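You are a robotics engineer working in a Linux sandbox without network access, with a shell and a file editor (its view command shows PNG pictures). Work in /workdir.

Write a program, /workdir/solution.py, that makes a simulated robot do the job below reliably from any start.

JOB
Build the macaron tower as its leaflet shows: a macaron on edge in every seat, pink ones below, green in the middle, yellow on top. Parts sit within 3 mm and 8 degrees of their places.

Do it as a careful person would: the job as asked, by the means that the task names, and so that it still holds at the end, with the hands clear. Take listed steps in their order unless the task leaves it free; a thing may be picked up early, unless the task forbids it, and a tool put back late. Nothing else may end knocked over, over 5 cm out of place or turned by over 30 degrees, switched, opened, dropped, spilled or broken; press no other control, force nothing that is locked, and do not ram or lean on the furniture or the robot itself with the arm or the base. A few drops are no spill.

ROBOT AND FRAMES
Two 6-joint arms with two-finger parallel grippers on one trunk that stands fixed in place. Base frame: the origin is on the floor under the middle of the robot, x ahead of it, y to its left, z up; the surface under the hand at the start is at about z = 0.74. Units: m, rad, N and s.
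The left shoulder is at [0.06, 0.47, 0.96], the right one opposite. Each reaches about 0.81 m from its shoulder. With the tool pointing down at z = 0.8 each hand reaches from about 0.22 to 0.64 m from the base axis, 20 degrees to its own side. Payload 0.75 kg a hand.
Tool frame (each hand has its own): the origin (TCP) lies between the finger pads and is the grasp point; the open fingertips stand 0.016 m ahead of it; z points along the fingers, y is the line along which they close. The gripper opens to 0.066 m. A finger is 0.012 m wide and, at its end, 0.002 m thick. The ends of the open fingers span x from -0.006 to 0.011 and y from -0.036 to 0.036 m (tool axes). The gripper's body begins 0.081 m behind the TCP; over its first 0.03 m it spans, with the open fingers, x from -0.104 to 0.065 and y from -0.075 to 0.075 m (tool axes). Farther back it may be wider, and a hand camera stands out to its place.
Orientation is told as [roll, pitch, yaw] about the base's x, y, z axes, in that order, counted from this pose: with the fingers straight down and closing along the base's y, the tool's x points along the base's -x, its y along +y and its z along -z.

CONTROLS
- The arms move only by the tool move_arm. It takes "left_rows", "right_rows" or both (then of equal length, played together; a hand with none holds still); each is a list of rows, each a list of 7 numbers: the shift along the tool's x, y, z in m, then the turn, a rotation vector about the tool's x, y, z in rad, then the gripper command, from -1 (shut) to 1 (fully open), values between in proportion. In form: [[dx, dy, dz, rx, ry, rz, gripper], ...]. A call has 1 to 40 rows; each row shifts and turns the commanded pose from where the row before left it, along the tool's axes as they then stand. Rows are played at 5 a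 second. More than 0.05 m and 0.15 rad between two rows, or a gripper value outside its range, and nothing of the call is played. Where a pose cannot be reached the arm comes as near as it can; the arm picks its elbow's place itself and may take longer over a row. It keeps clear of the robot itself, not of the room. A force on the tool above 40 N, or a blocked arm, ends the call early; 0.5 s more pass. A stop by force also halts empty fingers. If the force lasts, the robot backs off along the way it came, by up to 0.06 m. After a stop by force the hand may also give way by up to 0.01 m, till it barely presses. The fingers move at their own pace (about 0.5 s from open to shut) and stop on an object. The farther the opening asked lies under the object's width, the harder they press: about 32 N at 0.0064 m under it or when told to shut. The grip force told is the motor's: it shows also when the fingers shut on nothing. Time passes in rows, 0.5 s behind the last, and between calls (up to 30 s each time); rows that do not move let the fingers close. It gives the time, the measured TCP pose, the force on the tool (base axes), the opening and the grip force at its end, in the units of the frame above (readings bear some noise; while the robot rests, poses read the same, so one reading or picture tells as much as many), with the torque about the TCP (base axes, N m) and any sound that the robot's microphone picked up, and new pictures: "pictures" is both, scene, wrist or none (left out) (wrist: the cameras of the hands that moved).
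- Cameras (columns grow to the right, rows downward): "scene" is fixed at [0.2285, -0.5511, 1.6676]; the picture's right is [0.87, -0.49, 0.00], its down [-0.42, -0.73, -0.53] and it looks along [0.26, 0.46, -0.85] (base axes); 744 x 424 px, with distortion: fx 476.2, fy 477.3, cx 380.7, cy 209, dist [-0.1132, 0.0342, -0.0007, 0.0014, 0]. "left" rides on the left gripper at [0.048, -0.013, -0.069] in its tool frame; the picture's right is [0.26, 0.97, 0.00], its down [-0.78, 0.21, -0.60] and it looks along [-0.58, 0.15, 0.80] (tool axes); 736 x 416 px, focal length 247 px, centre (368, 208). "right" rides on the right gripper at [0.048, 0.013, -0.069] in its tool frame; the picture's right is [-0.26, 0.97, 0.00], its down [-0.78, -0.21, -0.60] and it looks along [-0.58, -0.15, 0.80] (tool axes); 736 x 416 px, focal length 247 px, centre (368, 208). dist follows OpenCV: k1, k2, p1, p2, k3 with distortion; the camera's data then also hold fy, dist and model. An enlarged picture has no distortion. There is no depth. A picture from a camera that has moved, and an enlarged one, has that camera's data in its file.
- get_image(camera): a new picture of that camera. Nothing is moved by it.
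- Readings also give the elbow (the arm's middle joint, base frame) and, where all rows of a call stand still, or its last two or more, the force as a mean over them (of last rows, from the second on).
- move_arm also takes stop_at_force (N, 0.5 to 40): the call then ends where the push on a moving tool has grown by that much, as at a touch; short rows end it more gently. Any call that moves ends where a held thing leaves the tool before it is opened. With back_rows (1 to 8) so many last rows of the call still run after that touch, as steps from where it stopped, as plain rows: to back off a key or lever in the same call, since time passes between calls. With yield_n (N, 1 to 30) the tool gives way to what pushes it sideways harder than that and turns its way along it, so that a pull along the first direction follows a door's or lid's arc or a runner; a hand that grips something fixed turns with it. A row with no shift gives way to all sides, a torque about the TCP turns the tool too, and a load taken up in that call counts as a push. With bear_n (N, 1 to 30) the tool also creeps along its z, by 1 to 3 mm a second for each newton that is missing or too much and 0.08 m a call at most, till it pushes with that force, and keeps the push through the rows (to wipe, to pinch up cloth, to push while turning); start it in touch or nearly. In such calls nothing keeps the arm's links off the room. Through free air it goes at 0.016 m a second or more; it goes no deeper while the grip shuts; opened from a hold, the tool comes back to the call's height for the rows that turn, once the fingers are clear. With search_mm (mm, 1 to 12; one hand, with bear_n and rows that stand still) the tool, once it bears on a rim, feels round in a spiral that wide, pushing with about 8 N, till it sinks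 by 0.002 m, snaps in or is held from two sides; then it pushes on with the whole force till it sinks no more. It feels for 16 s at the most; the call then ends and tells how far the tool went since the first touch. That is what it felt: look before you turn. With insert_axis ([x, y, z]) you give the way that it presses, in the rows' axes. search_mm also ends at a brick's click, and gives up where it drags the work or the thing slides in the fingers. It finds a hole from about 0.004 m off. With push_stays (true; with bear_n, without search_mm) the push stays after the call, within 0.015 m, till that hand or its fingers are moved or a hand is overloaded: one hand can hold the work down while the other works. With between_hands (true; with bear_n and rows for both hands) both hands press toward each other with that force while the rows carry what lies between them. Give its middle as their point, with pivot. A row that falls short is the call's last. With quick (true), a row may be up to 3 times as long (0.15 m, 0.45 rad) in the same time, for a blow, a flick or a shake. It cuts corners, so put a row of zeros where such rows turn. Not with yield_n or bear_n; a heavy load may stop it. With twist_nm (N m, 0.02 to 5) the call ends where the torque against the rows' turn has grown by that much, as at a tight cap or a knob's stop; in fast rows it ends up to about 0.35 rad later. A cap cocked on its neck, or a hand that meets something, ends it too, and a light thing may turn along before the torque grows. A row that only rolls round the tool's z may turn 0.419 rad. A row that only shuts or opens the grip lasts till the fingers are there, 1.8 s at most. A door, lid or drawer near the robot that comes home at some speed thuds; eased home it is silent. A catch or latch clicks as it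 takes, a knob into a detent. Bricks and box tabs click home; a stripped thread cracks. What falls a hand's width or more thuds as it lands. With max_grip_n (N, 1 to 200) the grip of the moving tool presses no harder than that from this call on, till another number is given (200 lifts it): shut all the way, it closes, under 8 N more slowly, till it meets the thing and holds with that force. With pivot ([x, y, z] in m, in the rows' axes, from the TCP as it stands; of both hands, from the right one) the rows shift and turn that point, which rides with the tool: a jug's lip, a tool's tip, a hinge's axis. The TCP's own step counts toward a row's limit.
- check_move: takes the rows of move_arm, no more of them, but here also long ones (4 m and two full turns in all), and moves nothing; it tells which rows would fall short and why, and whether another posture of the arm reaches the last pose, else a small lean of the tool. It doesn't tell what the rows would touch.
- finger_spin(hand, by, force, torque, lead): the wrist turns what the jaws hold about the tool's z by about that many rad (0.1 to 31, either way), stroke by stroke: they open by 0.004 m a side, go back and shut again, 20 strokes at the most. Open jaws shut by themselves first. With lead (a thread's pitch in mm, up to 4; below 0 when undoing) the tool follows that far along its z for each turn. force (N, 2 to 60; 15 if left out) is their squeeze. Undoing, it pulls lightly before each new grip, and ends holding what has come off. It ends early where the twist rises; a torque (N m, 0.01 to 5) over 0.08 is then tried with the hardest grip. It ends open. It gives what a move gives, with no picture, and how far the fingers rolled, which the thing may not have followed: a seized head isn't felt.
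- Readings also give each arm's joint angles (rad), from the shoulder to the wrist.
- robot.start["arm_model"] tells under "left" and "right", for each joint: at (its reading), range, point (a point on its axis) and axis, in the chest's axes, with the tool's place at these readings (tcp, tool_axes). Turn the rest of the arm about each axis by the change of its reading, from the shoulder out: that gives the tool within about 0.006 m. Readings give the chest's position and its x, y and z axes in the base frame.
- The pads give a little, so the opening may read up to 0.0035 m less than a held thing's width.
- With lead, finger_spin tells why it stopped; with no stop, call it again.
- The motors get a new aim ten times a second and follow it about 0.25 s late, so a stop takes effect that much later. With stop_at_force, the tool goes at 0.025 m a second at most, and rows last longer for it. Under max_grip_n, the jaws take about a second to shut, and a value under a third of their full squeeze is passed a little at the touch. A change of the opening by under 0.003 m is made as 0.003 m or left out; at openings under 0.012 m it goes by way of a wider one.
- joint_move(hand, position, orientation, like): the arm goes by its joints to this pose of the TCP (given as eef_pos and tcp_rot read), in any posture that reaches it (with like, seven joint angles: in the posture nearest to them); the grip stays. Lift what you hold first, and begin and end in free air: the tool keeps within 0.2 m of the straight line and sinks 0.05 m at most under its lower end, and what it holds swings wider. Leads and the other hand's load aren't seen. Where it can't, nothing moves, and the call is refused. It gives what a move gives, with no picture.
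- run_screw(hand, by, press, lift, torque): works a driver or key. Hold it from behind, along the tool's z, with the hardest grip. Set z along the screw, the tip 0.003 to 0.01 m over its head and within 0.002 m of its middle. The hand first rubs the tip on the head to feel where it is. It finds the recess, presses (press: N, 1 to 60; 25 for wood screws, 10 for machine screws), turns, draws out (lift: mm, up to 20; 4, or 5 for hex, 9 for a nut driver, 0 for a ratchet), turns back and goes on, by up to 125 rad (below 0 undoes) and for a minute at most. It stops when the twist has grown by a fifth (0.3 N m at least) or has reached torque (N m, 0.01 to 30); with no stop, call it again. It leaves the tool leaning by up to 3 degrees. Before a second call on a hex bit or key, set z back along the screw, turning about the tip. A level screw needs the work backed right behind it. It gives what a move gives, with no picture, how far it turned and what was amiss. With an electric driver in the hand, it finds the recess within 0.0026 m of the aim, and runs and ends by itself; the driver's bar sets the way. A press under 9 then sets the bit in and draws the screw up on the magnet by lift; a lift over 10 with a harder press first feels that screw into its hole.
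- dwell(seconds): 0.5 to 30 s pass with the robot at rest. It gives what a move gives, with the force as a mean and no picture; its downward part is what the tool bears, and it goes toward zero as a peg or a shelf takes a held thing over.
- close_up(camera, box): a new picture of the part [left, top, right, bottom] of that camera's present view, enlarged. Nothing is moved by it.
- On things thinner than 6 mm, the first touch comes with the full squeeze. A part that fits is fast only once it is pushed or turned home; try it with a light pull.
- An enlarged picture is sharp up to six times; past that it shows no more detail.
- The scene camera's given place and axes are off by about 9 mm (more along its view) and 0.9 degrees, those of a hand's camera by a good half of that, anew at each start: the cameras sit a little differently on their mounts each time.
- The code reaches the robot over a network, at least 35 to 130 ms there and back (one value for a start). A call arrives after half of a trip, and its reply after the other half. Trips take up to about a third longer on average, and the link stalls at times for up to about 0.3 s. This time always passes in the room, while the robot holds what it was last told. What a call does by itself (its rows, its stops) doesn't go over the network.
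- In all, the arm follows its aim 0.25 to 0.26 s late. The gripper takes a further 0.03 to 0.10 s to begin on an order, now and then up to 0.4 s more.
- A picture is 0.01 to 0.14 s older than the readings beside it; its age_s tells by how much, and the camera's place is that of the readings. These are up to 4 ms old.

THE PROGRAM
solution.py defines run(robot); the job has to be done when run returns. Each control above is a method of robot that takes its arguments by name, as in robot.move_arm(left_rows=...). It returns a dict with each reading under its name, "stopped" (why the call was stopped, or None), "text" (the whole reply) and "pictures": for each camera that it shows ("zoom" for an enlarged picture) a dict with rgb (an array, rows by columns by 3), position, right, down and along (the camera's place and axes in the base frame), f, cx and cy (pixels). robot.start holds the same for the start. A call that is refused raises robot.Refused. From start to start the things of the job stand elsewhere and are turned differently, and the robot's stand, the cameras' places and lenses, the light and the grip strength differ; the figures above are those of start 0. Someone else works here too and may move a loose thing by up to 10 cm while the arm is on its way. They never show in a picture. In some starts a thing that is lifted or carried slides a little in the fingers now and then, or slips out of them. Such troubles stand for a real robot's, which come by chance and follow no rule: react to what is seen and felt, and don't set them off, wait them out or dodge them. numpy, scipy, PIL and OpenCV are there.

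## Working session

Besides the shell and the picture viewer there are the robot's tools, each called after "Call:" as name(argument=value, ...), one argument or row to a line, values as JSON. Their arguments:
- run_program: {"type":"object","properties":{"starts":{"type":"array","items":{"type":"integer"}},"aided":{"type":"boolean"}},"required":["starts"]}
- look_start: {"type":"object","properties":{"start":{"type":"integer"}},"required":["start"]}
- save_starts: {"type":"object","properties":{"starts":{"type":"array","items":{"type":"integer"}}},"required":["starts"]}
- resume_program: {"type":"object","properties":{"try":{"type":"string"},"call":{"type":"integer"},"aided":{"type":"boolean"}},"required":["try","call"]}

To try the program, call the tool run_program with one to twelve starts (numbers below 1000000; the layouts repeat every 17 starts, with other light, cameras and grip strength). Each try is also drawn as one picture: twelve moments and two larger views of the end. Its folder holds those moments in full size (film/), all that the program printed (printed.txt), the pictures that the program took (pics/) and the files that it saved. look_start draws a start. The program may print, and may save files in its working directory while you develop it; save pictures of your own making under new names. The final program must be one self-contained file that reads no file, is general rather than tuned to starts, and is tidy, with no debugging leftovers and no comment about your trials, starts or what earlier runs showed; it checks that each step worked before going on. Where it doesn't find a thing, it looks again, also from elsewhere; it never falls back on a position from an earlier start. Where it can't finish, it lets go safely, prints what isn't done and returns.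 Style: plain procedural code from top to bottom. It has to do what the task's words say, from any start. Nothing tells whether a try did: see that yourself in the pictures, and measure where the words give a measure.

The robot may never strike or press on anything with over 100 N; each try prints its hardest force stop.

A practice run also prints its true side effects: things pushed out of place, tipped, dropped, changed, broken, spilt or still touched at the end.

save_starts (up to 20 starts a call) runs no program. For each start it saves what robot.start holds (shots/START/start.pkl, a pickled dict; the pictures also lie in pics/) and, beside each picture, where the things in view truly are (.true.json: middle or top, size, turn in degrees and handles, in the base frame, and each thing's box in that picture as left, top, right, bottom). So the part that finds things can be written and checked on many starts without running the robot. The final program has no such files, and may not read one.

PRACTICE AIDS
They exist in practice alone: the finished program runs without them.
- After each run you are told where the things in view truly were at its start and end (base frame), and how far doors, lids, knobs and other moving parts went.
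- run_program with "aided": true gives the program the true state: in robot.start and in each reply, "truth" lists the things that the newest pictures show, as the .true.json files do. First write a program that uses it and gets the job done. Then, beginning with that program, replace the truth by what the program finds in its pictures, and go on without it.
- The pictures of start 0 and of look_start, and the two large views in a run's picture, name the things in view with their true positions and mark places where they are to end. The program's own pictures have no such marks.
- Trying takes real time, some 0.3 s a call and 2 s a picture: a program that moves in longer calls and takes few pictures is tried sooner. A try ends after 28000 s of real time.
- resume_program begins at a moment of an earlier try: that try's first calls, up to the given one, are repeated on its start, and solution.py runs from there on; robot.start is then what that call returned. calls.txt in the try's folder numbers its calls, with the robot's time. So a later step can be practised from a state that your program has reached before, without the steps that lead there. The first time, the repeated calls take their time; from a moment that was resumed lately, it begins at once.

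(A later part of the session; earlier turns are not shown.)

```bash
cd /workdir && cat src/50_seeing.py src/55_colours.py src/58_reaching.py
```

```text
# ---------------------------------------------------------------- the things, and seeing them

UPRIGHT_SPREAD = [0.01, 0.01, 0.004, 0.01, 0.01, 0.1]
# Shares of an outline that have to be found; a rack also fits fairly well when it is off by a whole slot.
SEEN, WELL_SEEN, RACK_WELL_SEEN = 0.42, 0.52, 0.72


def new_thing(kind, T, colour=None):
    """A thing knows the colours in its seats, the group with which it is stacked, and the holds that failed on it."""
    thing = {**kind, 'pose': T, 'filled': [colour] * len(kind['seats']), 'fallen': kind is STRAY, 'failed': []}
    thing['group'] = [thing]
    return thing


def is_stray(thing):
    return thing['name'] == STRAY['name']


def standing(world):
    """The things that stand upright on the table."""
    return [thing for thing in world['things'] if thing is thing['group'][0] and not thing['fallen']]


def pieces_of(things, skip=(None, None)):
    """The (shape, pose) pairs of things and their macarons, but for the one in the seat (thing, index) that is skipped.

    Macarons in a tier lie too loosely to be measured by."""
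    pieces = []
    for thing in things:
        form = MACARON if thing['name'] == 'rack' else blank(MACARON)
        pieces += [(thing['shape'], thing['pose'])]
        pieces += [(form, thing['pose'] @ seat) for k, seat in enumerate(thing['seats'])
                   if thing['filled'][k] and not (thing is skip[0] and k == skip[1])]
    return pieces


def form_of(thing):
    """The shape of a thing's whole group, in the thing's frame."""
    return joined([(piece, inv(thing['pose']) @ T) for piece, T in pieces_of(thing['group'])])


def move_group(thing, T):
    change = T @ inv(thing['pose'])
    for member in thing['group']:
        member['pose'] = change @ member['pose']


def in_hand(hand):
    """The (shape, pose) pairs of the fingers and of what they hold."""
    tool = tool_now(hand)
    return [(finger_shape(hand['opening']), tool)] + ([(hand['load'], tool @ hand['held'])] if hand['held'] is not None else [])


def calibrate(hand, picture):
    """Finds where the hand's camera truly sits, from the fingers in its picture."""
    view, fingers = {**view_of(picture), 'pose': hand['given']}, finger_shape(hand['opening'])
    shifts = cube(16 * MM, 1 * MM)
    T = pose(shifts[edge_scores(view, edge_maps(view, 3), fingers, np.eye(4), shifts).argmax()])
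    T, score = fit(view, fingers, T, [0.005] * 3 + [0.006] * 3)
    hand['mount'] = inv(T) @ hand['given']
    trace('calibrate', hand['side'], T, score)
    return score > 0.55


def box_around(view, point, radius):
    """The part of a view that shows a ball, in the picture's proportions."""
    size = np.array(view['rgb'].shape[1::-1])
    middle, depth = project(view, point)
    half = size / 2 * np.clip(2 * radius * view['f'] / max(depth, 0.05) / size[1], 1 / 6, 1)
    middle = middle.clip(half, size - half)
    return np.r_[middle - half, middle + half].round().astype(int).tolist()


def snapshot(hand, point=None, radius=None):
    """A view from the hand's camera; with a point and a radius, enlarged to that ball."""
    robot, side = hand['robot'], hand['side']
    if point is None:
        view = view_of(robot.get_image(camera=side)['pictures'][side])
    else:
        whole = {**hand['lens'], 'pose': tool_now(hand) @ hand['mount']}
        view = view_of(robot.close_up(camera=side, box=box_around(whole, point, radius))['pictures']['zoom'])
    hand['read'] = hand['offset'] @ view['pose'] @ inv(hand['given'])
    hand['q'] = joints_for(hand, hand['read'], hand['q'])
    return {**view, 'pose': tool_now(hand) @ hand['mount']}


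def locate(view, form, T, reach, yaws, others=(), heights=(-0.006, 0, 0.006), count=2, tilt=0.1):
    """The best fit of a shape near the pose T, and its score; a fit that shows far less of it than T counts less."""
    def shown(P):
        return outline(view, form, P, others)[:, 13].sum() + 1

    starts = search(view, form, T, reach, yaws, others, heights, 3 * MM if reach < 0.05 else 4 * MM, count)
    fits = [fit(view, form, start, [0.02] * 3 + [tilt, tilt, 0.1], others, (6, 4, 2, 0)) for start in starts]
    return best_of((P, score * min(1, 2.5 * shown(P) / shown(T))) for P, score in fits)


def upright(T, height):
    return pose((T[0, 3], T[1, 3], height)) @ rot_z(yaw_of(T))


def yaws_for(kind, limit=np.pi):
    """Turns up to a limit, close enough for a search of that kind of thing."""
    limit = min(limit, kind['period'] / 2)
    return np.linspace(-limit, limit, 2 * int(np.ceil(limit * kind['radius'] / (15 * MM))) + 1)


def measure(hand, view, thing, others=(), reach=0.018, wider=True):
    """Measures a thing against the hand, and gives the view in the hand's corrected frame, or None.

    A thing that hasn't fallen stands upright at a known height, so any tilt or rise is the error of the hand's readings."""
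    tool, known, form, others = tool_now(hand), thing['pose'], form_of(thing), [*in_hand(hand), *others]
    T, score = locate(view, form, known, 0.018, np.array([-5, 0, 5]) * DEG, others, tilt=0.015 if corrected(hand) else 0.1)
    sure = RACK_WELL_SEEN if thing['name'] == RACK['name'] and not corrected(hand) else WELL_SEEN
    for limit, doubt in ((12 * DEG, 0), (np.pi, 0.1)):
        if wider and (score < sure or (reach > 0.018 and not doubt)):
            P, found = locate(view, form, known, 0.13, yaws_for(thing, limit), others, (-0.008, 0.008), 4)
            T, score = (P, found) if found > score + doubt else (T, score)
    trace('look', thing['name'], inv(known) @ T, score, view=view, form=form, at=T, others=others)
    change = upright(T, 0) @ inv(T)
    change[:3, 3] = tool[:3, 3] - change[:3, :3] @ tool[:3, 3]
    change = np.eye(4) if thing['fallen'] else raised(change, known[2, 3] - (change @ T)[2, 3])
    bias = hand['bias'] @ inv(tool) @ change @ tool
    if score < SEEN or norm(turn_of(bias)) > 12 * DEG or norm(bias[:3, 3]) > 0.025:
        return None
    move_group(thing, change @ T)
    hand['bias'] = bias
    return {**view, 'pose': change @ view['pose']}


def viewpoint(hand, point, height, swing, back):
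    """A pose from which the hand's camera shows a point between the open fingers."""
    away = point - hand['shoulder']
    back = max(back, norm(away[:2]) - 0.53)
    return pose((*point[:2], height)) @ rot_z(azimuth_of(away) + swing) @ pose((-back, 0, 0)) @ FINGERS_DOWN


def safe_height(world):
    """A height at which the TCP takes a macaron over everything."""
    return max(thing['pose'][2, 3] + thing['height'] for thing in world['things']) + 0.07


def nearer_first(world, point):
    return sorted(world['hands'], key=lambda hand: norm(point - hand['shoulder']))


def make_room(world, hand):
    """Takes the other arm out of a hand's way."""
    for other in world['hands']:
        if other is not hand:
            rest(other, safe_height(world))


def hover(hand, world, point, rise=0, swing=0, back=0):
    """Takes a hand to where its camera looks down at a point."""
    height = max(safe_height(world), 0.92) + rise
    make_room(world, hand)
    travel(hand, viewpoint(hand, point, height, swing, back), height)
    if hand['held'] is None and hand['grip'] < 1:
        set_grip(hand, FULL_OPENING)


VIEWPOINTS = ((0.03, 0, 0.03), (0, 0.3, 0.17), (0.04, -0.4, 0.15), (0.06, 0, 0.22))


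def inspect(hand, world, thing, enough=lambda view: True):
    """Looks at a thing from some way off, and again from elsewhere till it is seen well enough."""
    for way in VIEWPOINTS:
        hover(hand, world, thing['pose'][:3, 3], *way)
        view = measure(hand, snapshot(hand), thing, reach=0.13)
        if view and enough(view):
            return True
    return False


def overviews(world, middle):
    """Views of the table, each with a function that enlarges it: the scene camera's, then the nearer hand's."""
    robot = world['robot']
    for inward in (65 * DEG, -10 * DEG):
        for hand in world['hands']:
            rest(hand, max(1.0, safe_height(world)), inward)
        view = view_of(robot.get_image(camera='scene')['pictures']['scene'])
        yield view, lambda point, radius: view_of(
            robot.close_up(camera='scene', box=box_around(view, point, radius))['pictures']['zoom'])
    for aside in (-0.15, 0.15):
        point = middle + (0, aside, 0)
        hand = nearer_first(world, point)[0]
        hover(hand, world, point, 0.12, 0, 0.05)
        yield snapshot(hand), lambda point, radius: snapshot(hand, point, radius)


def spot(world, thing):
    """Searches a thing's whole part of the table for it."""
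    form, (middle, reach) = form_of(thing), thing['region']
    for view, enlarge in overviews(world, middle):
        starts = search(view, form, pose(middle), reach, yaws_for(thing), step=5 * MM, count=6)
        fits = [fit(view, form, T, UPRIGHT_SPREAD, scatters=(2, 0)) for T in starts]
        for T, rough in sorted(fits, key=lambda result: -result[1])[:3]:
            zoom = enlarge(raised(T, 0.02)[:3, 3], 1.3 * thing['radius'])
            T, score = locate(zoom, form, T, 0.012, np.array([-6, 0, 6]) * DEG, heights=(0,))
            trace('scene', thing['name'], T, rough, score, view=zoom, form=form)
            if score > WELL_SEEN:
                move_group(thing, upright(T, TABLE))
                return True
    return False


def find(hand, world, thing, enough=lambda view: True):
    """Inspects a thing where it was, and if it isn't there, wherever it is spotted."""
    return inspect(hand, world, thing, enough) or (
        hand['held'] is None and spot(world, thing['group'][0]) and inspect(hand, world, thing, enough))


def read_key(hand, thing):
    """Turns a tier's pose by whole seats till the model's peg lies on the true one; tells whether that is clear."""
    top = pose((0, 0, thing['column']))
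    view = snapshot(hand, (thing['pose'] @ top)[:3, 3], 0.03)
    turns = [rot_z(angle) for angle in np.arange(0, 119 * DEG, thing['period'])]
    scores = [fit(view, PEG, thing['pose'] @ top @ turn, [0.001] * 3 + [0.005] * 3, blur=1.5)[1]
              for turn in turns]
    thing['pose'] = thing['pose'] @ turns[np.argmax(scores)]
    trace('key', thing['name'], np.array(scores), view=view, form=PEG, at=thing['pose'] @ top)
    return max(scores) > 1.2 * sorted(scores)[-2]


# ---------------------------------------------------------------- seeing macarons

SHELL_POINTS = MACARON_SOLID[abs(MACARON_SOLID[:, 1]) > 7 * MM]
AXES = [rot_z(azimuth) @ rot_x(rise * DEG) for rise, count, span in ((90, 1, 2), (62, 6, 2), (32, 10, 2), (0, 6, 1))
        for azimuth in np.arange(count) * span * np.pi / count]


def shell_pixels(view, T, others, points=SHELL_POINTS):
    """Rows and columns at which the view shows the shells of a macaron at the pose T."""
    pixels = project(view, apply(T, 0.92 * points))[0]
    shown = in_picture(view, pixels) & ~hidden(apply(T, points), view['pose'][:3, 3], [(MACARON, T), *others])
    return tuple(pixels[shown].round().astype(int).T[::-1])


def cast_of(view):
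    """How far each pixel is off the greys and browns: below 0 for pink, above 0 for green and yellow."""
    cast = np.log(cv2.GaussianBlur(view['rgb'].astype(np.float32), (0, 0), 0.8) + 10) @ np.float32([-0.58, 1, -0.42])
    return cast - np.median(cast)


def read_tints(hand, view, rack, tints):
    """Notes the cast and the coolness of the macarons in a full rack; tells whether all are known.

    Glare is left out, and the coolest pixels count, since the table throws a warm light on the others."""
    for k, seat in enumerate(rack['seats']):
        others = in_hand(hand) + pieces_of([rack], (rack, k))
        pixels = shell_pixels(view, rack['pose'] @ seat, others, SHELL_POINTS[SHELL_POINTS[:, 2] > 0])
        colours = view['rgb'][pixels]
        fair = colours.max(1) < 240
        if tints[k] is None and len(colours) > 40 and fair.sum() > 7:
            tints[k] = np.median(cast_of(view)[pixels][fair]), np.percentile(np.log(colours[fair] + 10.0) @ [-1, 0.6, 0.4], 90)
    return None not in tints


def colour_map(view, colour):
    """How much each pixel has the cast of that colour, from 0 to 1."""
    return np.clip((-10 if colour == 'pink' else 10) * cast_of(view) - 0.4, 0, 1)


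def colour_share(view, colour, T, others):
    """How much of a macaron at the pose T has that colour in the view, or None where it is hidden."""
    values = colour_map(view, colour)[shell_pixels(view, T, others)]
    return values.mean() if len(values) > 25 else None


def freedom(slack, reach=(0.005, 0.005, 0.005)):
    """The spread for the fit of a macaron, which looks the same however it is turned about its axis."""
    return [*reach, slack, 1e-4, slack]


def fit_macaron(view, colour, starts, shifts, others, spread, possible=lambda T: True):
    """The best fit of a macaron that lies shifted from one of the start poses, and its score.

    A fit counts less where it lacks the colour, or where most of it would be hidden."""
    blur = np.clip(1.5 * MM * view['f'] / norm((starts[0] - view['pose'])[:3, 3]), 1, 6)
    maps = edge_maps(view, blur) + edge_maps({'rgb': np.dstack([30 * colour_map(view, colour)] * 3)}, blur)
    scores = np.array([edge_scores(view, maps, LONE_MACARON, T, shifts, others) for T in starts])
    fits = [(starts[0], 0)]
    for k in np.argsort(-scores.max(1))[:12]:
        start = pose(shifts[scores[k].argmax()]) @ starts[k]
        T, score = fit(view, LONE_MACARON, start, spread, others, (8, 4, 2, 0))
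        if possible(T):
            shown = len(outline(view, LONE_MACARON, T, others)) / (len(outline(view, LONE_MACARON, T)) + 1)
            fits.append((T, score * min(1, (colour_share(view, colour, T, others) or 0) / 0.7) * min(1, shown / 0.6)))
    return best_of(fits)


def see_held(hand, view, around):
    """Measures how the macaron lies between the fingers, which keep it in their middle."""
    tool, others = tool_now(hand), in_hand(hand)[:1] + around
    start = tool @ pose((0, -hand['held'][1, 3], 0)) @ hand['held']
    spread = freedom(0.06, np.where(abs(hand['held'][1, :3]) > 0.8, 0.0005, 0.004))
    T, score = fit(view, LONE_MACARON, start, spread, others, (10, 6, 3, 0))
    if score < 0.66:
        shifts = cube(18 * MM, 2 * MM)
        shifts = shifts[shifts[:, 1] == 0] @ tool[:3, :3].T
        starts = [start @ rot_x(a) @ rot_z(b) for a in (0, -0.3, 0.3) for b in (0, -0.3, 0.3)]
        T, score = best_of([(T, score + 0.03), fit_macaron(view, hand['colour'], starts, shifts, others, spread)])
    trace('held', inv(start) @ T, (inv(tool) @ T)[:3, 3], score, view=view, form=LONE_MACARON, at=T, others=others)
    if score > 0.45:
        hand['held'] = inv(tool) @ T


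def see_stray(hand, world, stray):
    """Measures a stray macaron against the hand, and gives the view; one that isn't seen counts as missing again."""
    nearest = min(standing(world), key=lambda thing: norm((thing['pose'] - stray['pose'])[:2, 3]) - thing['radius'])
    before, view = nearest['pose'], snapshot(hand)
    near = norm((before - stray['pose'])[:2, 3]) < nearest['radius'] + 0.06
    if near and not corrected(hand) and measure(hand, view, nearest, wider=False):
        stray['pose'] = nearest['pose'] @ inv(before) @ stray['pose']
    if not stray['filled'][0]:
        return view
    view, known = snapshot(hand, stray['pose'][:3, 3], 0.06), stray['pose']
    others = in_hand(hand) + pieces_of(nearest['group'])
    spread = freedom(1e-4 if abs(known[2, 1]) > 0.9999 else 0.05)
    T, score = best_of([fit_macaron(view, stray['filled'][0], [known], cube(reach, reach / 8), others, spread)
                        for reach in (8 * MM, 24 * MM)])
    trace('stray', inv(known) @ T, score, view=view, form=LONE_MACARON, at=T, others=others)
    if score < 0.35:
        stray['filled'][0] = None
        return None
    stray['pose'] = T
    return view


def sits_well(hand, view, thing, index, colour, leeway=1):
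    """Whether a macaron of that colour is in its place in a seat; its distance from the camera is measured less well."""
    place, others = thing['pose'] @ thing['seats'][index], in_hand(hand) + pieces_of(thing['group'], (thing, index))
    T, score = fit(view, LONE_MACARON, place, freedom(0.08, [0.003] * 3), others, (6, 3, 0))
    shift, ray = (T - place)[:3, 3], (T - view['pose'])[:3, 3]
    shift -= 0.65 * ray * (shift @ ray) / (ray @ ray)
    share = colour_share(view, colour, T, others) or 0
    if leeway == 1 or score < 0.65: trace('seated', thing['name'], index, inv(place) @ T, round(norm(shift) / MM, 1), share, score, view=view, form=LONE_MACARON, at=T, others=others)
    return score > 0.5 and share > 0.5 and norm(shift) < 3 * MM * leeway and norm(turn_of(inv(place) @ T)) < 8 * DEG * leeway


def count_seats(hand, view, tier, shares):
    """Notes how well each seat of a tier shows its macaron's colour; tells whether all do."""
    for k, seat in enumerate(tier['seats']):
        share = colour_share(view, tier['filled'][k], tier['pose'] @ seat, in_hand(hand) + pieces_of(tier['group'], (tier, k)))
        shares[k] = max(shares[k], share or 0)
    trace('count', tier['name'], np.array(shares))
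    return min(shares) > 0.6


def odd_patches(hand, world, colour, point):
    """Directions from the hand's camera to patches of a colour, near a point, for which no known macaron accounts."""
    view = snapshot(hand)
    patches = colour_map(view, colour)
    for thing in sorted(standing(world), key=lambda thing: -norm(thing['pose'][:3, 3] - point)):
        seen = norm((thing['pose'][:3, 3] - point)[:2]) < thing['radius'] + 0.2 and measure(hand, view, thing, wider=False)
        view = seen or view
        for member in thing['group']:
            for seat, held in zip(member['seats'], member['filled']):
                pixels, depth = project(view, apply(member['pose'] @ seat, MACARON_SOLID * (1.1 if seen else 2)))
                if held and depth.min() > 0.02:
                    cv2.fillConvexPoly(patches, cv2.convexHull(pixels.round().astype(np.int32)), 0)
    trace('patches', view={**view, 'rgb': (view['rgb'] * (0.35 + 0.65 * patches[..., None])).astype(np.uint8)}, form=MACARON, at=np.eye(4))
    patches, eye, rays = cv2.GaussianBlur(patches, (0, 0), 4), view['pose'][:3, 3], []
    while patches.max() > 0.5 and len(rays) < 4:
        row, column = np.unravel_index(patches.argmax(), patches.shape)
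        part = cv2.connectedComponents(np.uint8(patches > 0.8 * patches.max()))[1]
        rows, columns = np.nonzero(part == part[row, column])
        middle = np.array([columns.mean(), rows.mean()])
        patches[cv2.dilate(np.uint8(part == part[row, column]), np.ones((13, 13))) > 0] = 0
        ray = view['pose'][:3, :3] @ np.r_[(middle - view['centre']) / view['f'], 1]
        if ray[2] < 0 and norm((eye + ray * (TABLE - eye[2]) / ray[2] - point)[:2]) < 0.22:
            rays.append(ray / -ray[2])
    return rays


def stray_along(hand, world, colour, ray):
    """The pose of a macaron that lies in a direction from the hand's camera, or None, and the view of it."""
    eye, pieces = (tool_now(hand) @ hand['mount'])[:3, 3], pieces_of(world['things'])
    places = np.array([eye + ray * (eye[2] - z) for z in np.arange(TABLE + 0.012, safe_height(world) - 0.03, 0.012)])
    room = np.minimum(gaps(places, pieces), places[:, 2] - TABLE)
    places = places[(room > 0) & (room < 0.028)]
    if not len(places):
        return None, None
    view = snapshot(hand, places[0], 0.08)
    others = in_hand(hand) + [(form, T) for form, T in pieces if norm(places - T[:3, 3]).min() < 0.16]

    def clearances(T):
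        points = apply(T, np.vstack([MACARON_SOLID, 0.6 * MACARON_SOLID, np.zeros(3)]))
        return gaps(points, others).min(), points[:, 2].min() - TABLE

    def at_rest(T):
        things, table = clearances(T)
        stable = things < 6 * MM or (table < 12 * MM and not 0.3 < abs(T[2, 1]) < 0.9999)
        return stable and things > -6 * MM and table > -12 * MM

    shifts = cube(18 * MM, 3 * MM)
    shifts = shifts[abs(shifts @ ray / norm(ray)) < 4 * MM]
    (flat, flat_score), (T, score) = (
        fit_macaron(view, colour, [pose(place) @ axis for place in places for axis in axes], shifts, others, freedom(slack), at_rest)
        for axes, slack in ((AXES[:1], 1e-4), (AXES, 0.25)))
    if flat_score > 0.87 * score:
        T, score = flat, flat_score
    trace('STRAY?', T[:3, 3], T[:3, 1], np.array(clearances(T)), score, flat_score, view=view, form=LONE_MACARON, at=T, others=others)
    things, table = clearances(T)
    return (None if score < 0.53 else T if things < 6 * MM else pose(ray * table) @ T), view


def find_macaron(world, tier, colour):
    """Searches the table for a macaron that is missing, outward from where it was last."""
    points = [np.array([x, y, TABLE]) for x in (0.27, 0.45, 0.63) for y in np.arange(-0.5, 0.51, 0.2)]
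    last = np.r_[world['last place'][:2], TABLE]
    for point in [last] + sorted(points, key=lambda point: norm(point - last)):
        hand = nearer_first(world, point)[0]
        hover(hand, world, point, 0.04, 0, 0.02)
        for ray in odd_patches(hand, world, colour, point):
            T, view = stray_along(hand, world, colour, ray)
            if T is None or any(norm(T[:3, 3] - place) < 0.03 for place in world['out of reach']):
                continue
            for thing in (tier, *world['racks']):
                for k, seat in enumerate(thing['seats']):
                    near = not thing['filled'][k] and norm((thing['pose'] @ seat - T)[:3, 3]) < 12 * MM
                    if near and sits_well(hand, view, thing, k, colour):
                        thing['filled'][k] = colour
                        return True
            world['things'].append(new_thing(STRAY, T, colour))
            return True
    return False


# ---------------------------------------------------------------- reaching for things

TOO_HARD = 2.6
STAND = blank(shape([box((-100, 205), (-600, 600), (700, 828))], 1))


def cheapest(options, *costs):
    """The option with the least sum of the costs, and that sum; a later cost is only worked out where it may decide."""
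    queue = [(0, 0, k) for k in range(len(options))]
    while queue:
        total, done, k = heapq.heappop(queue)
        if done == len(costs):
            return options[k], total
        heapq.heappush(queue, (total + costs[done](*options[k]), done + 1, k))
    return None, np.inf


def crowding(T, opening, obstacles):
    """How near the hand comes to the table or an obstacle, on the scale of strain; farther back it needs more room."""
    form, obstacles = hand_shape(opening), [(STAND, np.eye(4)), *obstacles]
    own = form['edges'][:, :3]
    theirs = np.vstack([apply(inv(T) @ P, piece['edges'][::2, :3]) for piece, P in obstacles])
    room = np.r_[np.minimum(gaps(apply(T, own), obstacles), apply(T, own)[:, 2] - TABLE), gaps(theirs, [(form, np.eye(4))])]
    depth = np.clip(-np.r_[own[:, 2], theirs[:, 2]], 0, 0.15)
    least = (room - 0.08 * depth).min() / MM
    return 0.5 * np.exp(-0.4 * least) + 0.4 * max(0, -least)


def far_from(world, T):
    """The pose at a safe height from which the tool comes to T along its own axis."""
    return T @ pose((0, 0, max(0, safe_height(world) - T[2, 3]) / min(T[2, 2], -0.6)))


def creep(hand, T, tolerance):
    """A short move among things; tells whether nothing held the tool back."""
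    return glide(hand, T) and norm((tool_now(hand) - T)[:3, 3]) < tolerance


def home_in(hand, world, thing, goal, back, in_order=lambda view: True):
    """Brings the tool to the pose goal() at a thing; the last part comes from the side back of it.

    That part only begins when a new look bears out that the tool is lined up for it."""
    end, blocks = goal(), 0
    if not travel(hand, far_from(world, pose(2 * back) @ end), safe_height(world)):
        return False
    for attempt in range(10):
        view = see_stray(hand, world, thing) if is_stray(thing) else measure(hand, snapshot(hand), thing)
        if view and hand['held'] is not None:
            see_held(hand, view, pieces_of(thing['group']))
        change, end = inv(end) @ goal(), goal()
        if not view or norm(change[:3, 3]) > 0.035 or norm(turn_of(change)) > 25 * DEG or not in_order(view) or blocks == 2:
            return False
        start = pose(back) @ end
        miss, leeway = (tool_now(hand) - start)[:3, 3], 1 + attempt / 3
        trace('miss', inv(start) @ tool_now(hand))
        miss -= 0.6 * back * (miss @ back) / (back @ back)
        if attempt == 0:
            moved = follow(hand, [joints_to(hand, pose(share * back) @ end) for share in (2, 1.3)], 0.12)
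        elif attempt == 1 or norm(miss) > leeway * MM or norm(turn_of(inv(start) @ tool_now(hand))) > (1 + leeway) * DEG:
            moved = line_up(hand, start, end)
        elif creep(hand, pose(0.45 * back) @ end, 6 * MM) and creep(hand, end, 4.5 * MM):
            trace('end', inv(end) @ tool_now(hand))
            return norm((tool_now(hand) - end)[:3, 3]) < 2.5 * MM or hand['held'] is not None or glide(hand, end)
        else:
            trace('BLOCKED', inv(end) @ tool_now(hand))
            moved, blocks = glide(hand, pose(1.3 * back) @ end), blocks + 1
        if not moved:
            return False
    return False


def grab(hand, load, held, width, force):
    """Shuts the fingers on a shape that lies at the pose held in the tool frame; tells whether they have it."""
    before = hand['opening']
    set_grip(hand, 0, force)
    hand.update(load=load, held=held, width=width, taken=hand['read'])
    trace('grip', hand['opening'])
    if not holds(hand):
        set_grip(hand, before)
    return hand['held'] is not None


def let_go(hand, opening):
    hand['held'] = None
    set_grip(hand, opening)


def put_back(hand, world):
    """Sets down what a hand still holds where it was taken from."""
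    if holds(hand):
        travel(hand, raised(hand['taken'], 0.025), safe_height(world) + 0.02, 0.15)
        line_up(hand, raised(hand['taken'], 0.02), hand['taken'])
        glide(hand, raised(hand['taken'], 2 * MM), learn=False)
        let_go(hand, hand['width'] + 12 * MM)
        back_off(hand, UP, (0.015, 0.04))
```

```bash
cd /workdir && cat src/60_macarons.py
```

```text
# ---------------------------------------------------------------- moving macarons

SOFT_GRIP = 3.5
# A hold has the tool's pose in the macaron's frame, its width, and the openings on the way to it and on letting it go.
HOLDS = [{'tool': FINGERS_DOWN @ pose((-4 * MM, 0, -17.5 * MM)),
          'width': 23 * MM, 'before': 37 * MM, 'after': 29 * MM, 'penalty': 0}]
HOLDS += [{'tool': rot_x(tilt) @ rot_z(90 * DEG) @ FINGERS_DOWN @ pose((-4 * MM, 0, (3 * np.sin(tilt) ** 2 - 14) * MM)),
           'width': 41 * MM, 'before': 51 * MM, 'after': 47 * MM, 'penalty': 0.5} for tilt in np.arange(-75, 91, 15) * DEG]
# The turns that leave a macaron as it is.
TURNS = [rot_z(flip) @ rot_y(spin) for flip in (0, np.pi) for spin in np.arange(0, 360, 10) * DEG]


def way_out(thing, index, T):
    """The direction in which the tool at the pose T leaves a seat."""
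    up = UP if is_stray(thing) else (thing['pose'] @ thing['seats'][index])[:3, 2]
    up = up - T[:3, 1] * (up @ T[:3, 1])
    return up / norm(up)


def best_turn(hand, world, thing, index, tool, opening):
    """The turn of the macaron in a seat that suits the arm and leaves the hand most room, and its cost."""
    seat = thing['seats'][index]
    obstacles = pieces_of(world['things'], (thing, index))

    def effort(_, T):
        near = pose(0.044 * way_out(thing, index, T)) @ T
        return max(strain(hand, T), strain(hand, near)) + 0.1 * strain(hand, far_from(world, near))

    options = [(turn, thing['pose'] @ seat @ turn @ tool) for turn in TURNS]
    option, cost = cheapest([(turn, T) for turn, T in options if T[2, 2] < -np.cos(56 * DEG)],
                            lambda _, T: 0.5 * np.arccos(min(1, -T[2, 2])) ** 2 + T[2, 1] ** 2,
                            effort, lambda _, T: crowding(T, opening, obstacles))
    return (option[0], cost) if cost < TOO_HARD else (None, np.inf)


def free_spots(world):
    """The roomiest places between the racks at which a macaron can be laid flat."""
    right, left = sorted(rack['pose'][1, 3] for rack in world['racks'])
    points = np.array([(x, y, TABLE + 18 * MM) for x in np.arange(0.3, 0.61, 0.05) for y in np.linspace(right, left, 9)])
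    room = gaps(points, pieces_of(world['things']), 0.09)
    return [new_thing(STRAY, pose(points[k]) @ rot_x(90 * DEG))
            for k in np.argsort(0.05 * points[:, 0] - room)[:4] if room[k] > 0.04]


def best_target(hand, world, tier, hold, detour):
    """The best (thing, index, penalty) for a macaron in that hold, and its cost.

    That is an empty seat on the hand's side that keeps the tier balanced, or another; or else a place from which
    it can be gripped anew."""
    arms = np.array([(tier['pose'] @ seat - tier['pose'])[:2, 3] for seat in tier['seats']])
    load = arms[[bool(colour) for colour in tier['filled']]].sum(0)
    empty = sorted((k for k, colour in enumerate(tier['filled']) if not colour),
                   key=lambda k: norm(load + arms[k]) - hand['sign'] * arms[k, 1])
    targets = [(tier, k, 0 if k == empty[0] else 0.5) for k in empty]
    for rack in world['racks']:
        taken = np.array([seat[:3, 3] for seat, colour in zip(SLOTS, rack['filled']) if colour]).reshape(-1, 3)
        targets += [(rack, k, detour + 0.2 * (norm(taken - seat[:3, 3]) < 0.05).sum())
                    for k, seat in enumerate(SLOTS) if not rack['filled'][k]]
    targets += [(spot, 0, 2 * detour + 1) for spot in free_spots(world)]
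    return cheapest(targets, lambda thing, k, penalty: penalty,
                    lambda thing, k, _: best_turn(hand, world, thing, k, hold['tool'], hold['after'])[1])


def take(hand, world, thing, index, hold):
    """Lifts a macaron out of its seat; tells whether the fingers got there. One that is out of its seat counts as missing."""
    def in_its_seat(view):
        if not (is_stray(thing) or sits_well(hand, view, thing, index, thing['filled'][index], 2)):
            thing['filled'][index] = None
        return thing['filled'][index]

    grasp = thing['seats'][index] @ best_turn(hand, world, thing, index, hold['tool'], hold['before'])[0] @ hold['tool']
    up = way_out(thing, index, thing['pose'] @ grasp)
    set_grip(hand, hold['before'])
    if not home_in(hand, world, thing, lambda: thing['pose'] @ grasp, 0.022 * up, in_its_seat):
        return False
    hand['colour'], thing['filled'][index] = thing['filled'][index], None
    grab(hand, MACARON, inv(hold['tool']), hold['width'], SOFT_GRIP)
    back_off(hand, up, (0.012, 0.03))
    return True


def put(hand, world, thing, index, hold):
    """Sets the held macaron into a seat, and notes it there if it sits well; tells whether it was let go."""
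    turn = best_turn(hand, world, thing, index, hold['tool'], hold['after'])[0]
    place = thing['seats'][index] @ turn
    up = way_out(thing, index, thing['pose'] @ place @ hold['tool'])

    def goal():
        deeper = (inv(hold['tool']) - hand['held'])[2, 3]
        return pose(up * np.clip(deeper, 3 * MM, 6 * MM)) @ thing['pose'] @ place @ inv(hand['held'])

    if not home_in(hand, world, thing, goal, 0.021 * up):
        return False
    let_go(hand, hold['after'])
    back_off(hand, up, (0.012, 0.035))
    if not is_stray(thing):
        thing['filled'][index] = hand['colour']
        view = measure(hand, snapshot(hand), thing)
        if not (view and sits_well(hand, view, thing, index, hand['colour'])):
            trace('BADLY SEATED', thing['name'], index)
            thing['filled'][index] = None
    return True


def move_macaron(world, tier, source, index, tries):
    """Moves a macaron to the tier, or to where it can be gripped better; tells whether there is a way to try."""
    detour = (0.8 if is_stray(source) else 1.6) + 0.3 * tries
    nearer = nearer_first(world, (source['pose'] @ source['seats'][index])[:3, 3])[0]
    (hand, hold), cost = cheapest(
        [(hand, hold) for hand in world['hands'] for hold in HOLDS],
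        lambda hand, hold: hold['penalty'] + 0.3 * (hand is not nearer) + 0.8 * source['failed'].count(id(hold)),
        lambda hand, hold: best_turn(hand, world, source, index, hold['tool'], hold['before'])[1],
        lambda hand, hold: best_target(hand, world, tier, hold, detour)[1])
    trace('plan', hand['side'], [h is hold for h in HOLDS].index(True), cost)
    if cost == np.inf:
        if is_stray(source):
            world['out of reach'].append(source['pose'][:3, 3])
            source['filled'][0] = None
        return is_stray(source)
    make_room(world, hand)
    if not take(hand, world, source, index, hold):
        trace('TAKE FAILED')
        if is_stray(source):
            source['failed'].append(id(hold))
        elif not find(hand, world, source):
            return False
    for _ in range(4):
        if not holds(hand):
            break
        (thing, k, _), cost = best_target(hand, world, tier, hold, detour)
        trace('target', thing['name'], k, cost)
        if cost == np.inf or put(hand, world, thing, k, hold):
            break
        trace('PUT FAILED', hand['opening'], tool_now(hand))
        if holds(hand) and not is_stray(thing):
            find(hand, world, thing)
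    put_back(hand, world)
    world['last place'] = tool_now(hand)[:3, 3] + 0.03 * tool_now(hand)[:3, 2]
    return True


def recount(world, tier):
    """Looks at all seats of a filled tier, and notes those as empty that don't show their macaron."""
    hand, shares = nearer_first(world, tier['pose'][:3, 3])[0], [0] * len(tier['seats'])
    inspect(hand, world, tier, lambda view: count_seats(hand, view, tier, shares))
    tier['filled'] = [colour if share > 0.3 else None for colour, share in zip(tier['filled'], shares)]
    world['last place'] = tier['pose'][:3, 3]


def fill(world, tier, colour):
    """Fills the seats of a tier with the macarons of a colour; one that is missing is searched for and comes first."""
    tries, counted = 0, False
    while tries < 12:
        world['things'] = [thing for thing in world['things'] if not is_stray(thing) or thing['filled'][0]]
        racks = sorted(world['racks'], key=lambda rack: -rack['filled'].count(colour))
        sources = [(thing, k) for thing in [*filter(is_stray, world['things']), *racks]
                   for k, held in enumerate(thing['filled']) if held == colour]
        empty = tier['filled'].count(None)
        trace('=====', colour, empty, len(sources), tries, world=world)
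        if not empty and counted:
            return True
        if not empty:
            recount(world, tier)
            counted = True
        elif len(sources) < empty:
            trace('LOST', world['last place'], post=world)
            if not find_macaron(world, tier, colour):
                return False
        else:
            if not (keep_base_near(world) and move_macaron(world, tier, *sources[0], tries)):
                return False
            tries = 0 if tier['filled'].count(None) < empty else tries + 1
    return False
```

```bash
cd /workdir && cat src/70_tiers.py src/90_run.py
```

```text
# ---------------------------------------------------------------- moving the base and the tiers

COLUMN_WIDTH, SEAT_LENGTH, WIDE_OPENING, FIRM_GRIP = 28 * MM, 40 * MM, 54 * MM, 25
COLUMN_REACH = 0.73


def column_grasps(hand, thing):
    """The width of a thing's column, and (tool pose in the thing's frame, penalty) pairs for gripping it."""
    facing = azimuth_of(thing['pose'][:3, 3] - hand['shoulder']) - yaw_of(thing['pose'])
    return COLUMN_WIDTH, [(pose((0, 0, thing['column'] - 10 * MM)) @ rot_z(facing + swing) @ rot_y(-tilt) @ FINGERS_DOWN
                           @ pose((-4 * MM, 0, -2 * MM)), 0.3 * tilt ** 2 + 0.1 * swing ** 2)
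                          for tilt in np.arange(0, 66, 5) * DEG for swing in np.arange(-60, 61, 15) * DEG]


def seat_grasps(tier):
    """The same for gripping an empty seat by its ends, from outside."""
    return SEAT_LENGTH, [(pose((*1.07 * seat[:2, 3], 13 * MM)) @ rot_z(azimuth_of(-seat[:2, 3]) + swing) @ rot_y(-tilt)
                          @ FINGERS_DOWN @ pose((-4 * MM, 0, -16 * MM)), 0.3 * tilt ** 2 + 8 * swing ** 2)
                         for seat in tier['seats'] for tilt in np.arange(0, 56, 5) * DEG for swing in (-0.2, 0, 0.2)]


def grip_firmly(hand, world, thing, width, grasps, ends):
    """Takes the grasp with which the arm best gets a thing to one of the end poses; gives that pose's number, or None."""
    obstacles, others = pieces_of(world['things']), pieces_of(other for other in world['things'] if other is not thing)
    (grasp, _, number), cost = cheapest(
        [(grasp, penalty, k) for grasp, penalty in grasps for k in range(len(ends))], lambda grasp, penalty, k: penalty,
        lambda grasp, _, k: max(strain(hand, raised(T @ grasp, rise)) for T in (thing['pose'], ends[k]) for rise in (0, 0.04)),
        lambda grasp, _, k: crowding(thing['pose'] @ grasp, WIDE_OPENING, obstacles),
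        lambda grasp, _, k: crowding(ends[k] @ grasp, WIDE_OPENING, others))
    trace('column', cost, grasp)
    set_grip(hand, WIDE_OPENING)
    if cost > TOO_HARD or not home_in(hand, world, thing, lambda: thing['pose'] @ grasp, -0.028 * (thing['pose'] @ grasp)[:3, 2]):
        return None
    if grab(hand, thing['shape'], inv(tool_now(hand)) @ thing['pose'], width, FIRM_GRIP):
        return number
    leave(hand)
    return None


def leave(hand):
    """Stops pushing, opens the fingers and draws them back."""
    glide(hand, tool_now(hand), learn=False)
    let_go(hand, WIDE_OPENING)
    back_off(hand, -tool_now(hand)[:3, 2], (0.02, 0.06))


def slide(hand, world, thing, width, grasps, way):
    """Slides a thing over the table by the shift that way() gives."""
    if grip_firmly(hand, world, thing, width, grasps, [pose(way()) @ thing['pose']]) is None:
        return
    start, shift = tool_now(hand), way()
    path = [joints_to(hand, pose(t * shift) @ start) for t in np.linspace(0, 1, int(norm(shift) / 0.04) + 2)[1:]]
    follow(hand, path, 0.03, learn=False)
    trace('slid', shift, (tool_now(hand) - start)[:3, 3], hand['reply']['stopped'], hand['reply'][hand['side'] + '_force'])
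    move_group(thing, pose((tool_now(hand) - start)[:3, 3] * [1, 1, 0]) @ thing['pose'])
    leave(hand)


def building_place(world):
    """The place nearest to both shoulders to which the base can slide without touching anything."""
    base = world['base']
    start = base['pose'][:3, 3]
    around = np.vstack([apply(thing['pose'], thing['shape']['edges'][:, :3] if thing['shape']['hulls'] else MACARON_SOLID)[:, :2]
                        for thing in world['things'] if thing is not base])
    least = min(base['radius'] + 0.02, norm(around - start[:2]).min() - 2 * MM)

    def free(place):
        return all(norm(around - (start + t * (place - start))[:2]).min() > least for t in np.linspace(0, 1, 20))

    places = [start] + [np.array([x, y, TABLE]) for x in np.arange(0.33, 0.7, 0.01) for y in np.arange(-0.2, 0.2, 0.01)]
    places.sort(key=lambda place: max(norm(place - hand['shoulder']) for hand in world['hands']))
    return next(place for place in places if free(place))


def keep_base_near(world):
    """Slides the base, which is too heavy to lift, to where both hands reach all its seats; tells whether it is seen."""
    base = world['base']
    if len(base['group']) > 1 or norm(base['pose'][:3, 3] - world['site']) < 0.045:
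        return True
    hand = nearer_first(world, base['pose'][:3, 3])[0]
    for attempt in range(4):
        if not find(hand, world, base):
            return False
        if attempt == 3 or norm(building_place(world) - base['pose'][:3, 3]) < 0.04:
            break
        slide(hand, world, base, *column_grasps(hand, base), lambda: building_place(world) - base['pose'][:3, 3])
    world['site'] = base['pose'][:3, 3].copy()
    return True


def watch(eye, hand, below, tier, expected):
    """Measures from the other hand how a tier stands over the one below; gives its pose, or None."""
    carrier = (hand_shape(hand['opening']), tool_now(hand))
    view = snapshot(eye, raised(below['pose'], 0.03)[:3, 3], 0.11)
    view = measure(eye, view, below, [carrier, (tier['shape'], expected)], wider=False)
    if not view:
        return None
    others = [carrier, *in_hand(eye)]
    T, score = locate(view, tier['shape'], expected, 0.021, np.array([-6, 0, 6]) * DEG, others, (-0.009, -0.003, 0.003, 0.009))
    trace('watch', inv(expected) @ T, score, view=view, form=tier['shape'], at=T, others=others)
    return T if score > SEEN else None


def lower_onto_peg(hand, eye, tier, below, key):
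    """Lines the carried tier up over the peg and lowers it; tells whether it is home."""
    def offset():
        T = watch(eye, hand, below, tier, tool_now(hand) @ hand['held']) if holds(hand) else None
        if T is not None:
            hand['held'] = inv(tool_now(hand)) @ T
            trace('off', inv(below['pose'] @ key) @ T)
            return inv(below['pose'] @ key) @ T

    for _ in range(12):
        off = offset()
        if off is None:
            return False
        end = below['pose'] @ key @ inv(hand['held'])
        if not line_up(hand, raised(end, 0.016), end, 0.7 * MM):
            return False
        if norm(off[:3, 3] - 0.016 * UP) > 4 * MM or norm(turn_of(off)) > 2 * DEG:
            continue
        for heights, engaged in (((0.012, 0.006), 9.5 * MM), ((-0.002,), 5 * MM)):
            off = offset() if all(glide(hand, raised(end, height), learn=height > 0.01) for height in heights) else None
            if off is None:
                return False
            if off[2, 3] > engaged or norm(off[:2, 3]) > 3 * MM:
                break
        else:
            return True
        glide(hand, raised(end, 0.02))
    return False


def carry_tier(hand, eye, world, tier, below, key, swing):
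    """Carries the gripped tier onto the peg, while the other hand's camera watches; tells whether it is home."""
    point = below['pose'][:3, 3]
    back_off(hand, UP, (0.015, 0.04))
    travel(eye, viewpoint(eye, point, point[2] + 0.17, swing, 0.25), safe_height(world))
    set_grip(eye, FULL_OPENING)
    return (holds(hand) and measure(eye, snapshot(eye, point + 0.03 * UP, 0.16), below, reach=0.13)
            and travel(hand, raised(below['pose'] @ key, 0.035) @ inv(hand['held']), safe_height(world) + 0.02, 0.15)
            and lower_onto_peg(hand, eye, tier, below, key))


def stack(world, tier, below):
    """Sets a tier onto the peg of the one below; if its column is too far off, it is first pulled nearer by a seat."""
    keys = [pose((0, 0, below['column'])) @ rot_z(k * 120 * DEG) for k in range(3)]
    if not keep_base_near(world):
        return False
    for attempt, swing in enumerate((0, 0, 0, 0.35, -0.35, 0.2, -0.2)):
        hand, eye = nearer_first(world, tier['pose'][:3, 3])
        if not ((tier['fallen'] or find(hand, world, below, lambda view: read_key(hand, below)))
                and find(hand, world, tier, lambda view: tier['name'] == TOP['name'] or read_key(hand, tier))):
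            return False
        away = (tier['pose'][:3, 3] - hand['shoulder']) * [1, 1, 0]
        if norm(away) > COLUMN_REACH and attempt < 3:
            slide(hand, world, tier, *seat_grasps(tier), lambda: -0.045 * away / norm(away))
            continue
        number = grip_firmly(hand, world, tier, *column_grasps(hand, tier), [below['pose'] @ key for key in keys])
        if number is None:
            continue
        if not carry_tier(hand, eye, world, tier, below, keys[number], swing):
            trace('TIER FAILED', hand['opening'], tool_now(hand), post=world)
            put_back(hand, world)
            continue
        leave(hand)
        rest(hand, safe_height(world) + 0.07)
        T = watch(eye, hand, below, tier, below['pose'] @ keys[number])
        tier.update(pose=below['pose'] @ keys[number] if T is None else T, fallen=True)
        off = inv(below['pose'] @ keys[number]) @ tier['pose']
        trace('off', off)
        if T is not None and norm(off[:3, 3]) < 2.5 * MM and norm(turn_of(off)) < 4 * DEG:
            tier.update(pose=below['pose'] @ keys[number], fallen=False, group=below['group'])
            below['group'].append(tier)
            return True
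    return False


# ---------------------------------------------------------------- the job

def new_world(robot):
    """The hands and the things, each with the part of the table on which it is searched for."""
    things = []
    for kind, x, y, reach in ((RACK, 0.5, 0.28, 0.28), (RACK, 0.5, -0.28, 0.28), (BASE, 0.55, 0, 0.28),
                              (MIDDLE, 0.6, 0, 0.49), (TOP, 0.6, 0, 0.49)):
        things.append(new_thing(kind, pose((x, y, TABLE)), 'unknown' if kind is RACK else None))
        things[-1]['region'] = np.array([x, y, TABLE]), reach
    return {'robot': robot, 'hands': [new_hand(robot, side) for side in ('left', 'right')], 'things': things,
            'racks': things[:2], 'base': things[2], 'middle': things[3], 'top': things[4], 'site': np.zeros(3),
            'out of reach': []}


def ready_hand(hand, world):
    """Calibrates a hand's camera, if need be again before another background."""
    robot, side = hand['robot'], hand['side']
    for inward in np.array([10, 40, -10, 65]) * DEG:
        if calibrate(hand, robot.get_image(camera=side)['pictures'][side]):
            return True
        rest(hand, 1.0, inward)
    return False


def sort_colours(world):
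    """Tells the macarons' colours apart; the pink ones of each rack set the balance of its camera."""
    tints = [[None] * len(SLOTS) for _ in world['racks']]
    for hand, rack, noted in zip(world['hands'], world['racks'], tints):
        if not find(hand, world, rack, lambda view: read_tints(hand, view, rack, noted)):
            return False
    cast, coolness = np.moveaxis(tints, 2, 0)
    pink = cast < np.median(cast)
    coolness = coolness - (coolness * pink).sum(1, keepdims=True) / pink.sum(1, keepdims=True).clip(1)
    yellow = ~pink & (coolness <= np.sort(coolness[~pink])[len(TOP['seats']) - 1])
    trace('shades', cast, coolness)
    for rack, colours in zip(world['racks'], np.where(pink, 'pink', np.where(yellow, 'yellow', 'green'))):
        rack['filled'] = colours.tolist()
    return True


def build(world):
    """Takes the leaflet's steps in their order; gives the names of those that aren't done."""
    steps = [('calibrating the cameras', lambda: all(ready_hand(hand, world) for hand in world['hands'])),
             ('finding the parts', lambda: all(spot(world, thing) for thing in world['things'])),
             ('sorting the macarons', lambda: sort_colours(world)),
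             ('the base', lambda: keep_base_near(world)),
             ('the pink macarons', lambda: fill(world, world['base'], 'pink')),
             ('the middle tier', lambda: stack(world, world['middle'], world['base'])),
             ('the green macarons', lambda: fill(world, world['middle'], 'green')),
             ('the top tier', lambda: stack(world, world['top'], world['middle'])),
             ('the yellow macarons', lambda: fill(world, world['top'], 'yellow'))]
    for number, (name, step) in enumerate(steps):
        if number < world.get('step', 0): continue  # trace
        world['step'] = number  # trace
        trace('#####', name, world=world)
        try:
            done = step()
        except world['robot'].Refused as refusal:
            print('A call was refused:', refusal)
            done = False
        if not done:
            return [name for name, _ in steps[number:]]
    return []


def finish(world, left_over):
    for hand in world['hands']:
        put_back(hand, world)
        rest(hand, safe_height(world))
    trace('END', post=world)
    print('Not done: ' + ', '.join(left_over) + '.' if left_over else 'The tower is built.')


def run(robot):
    world = new_world(robot)
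    finish(world, build(world))
```

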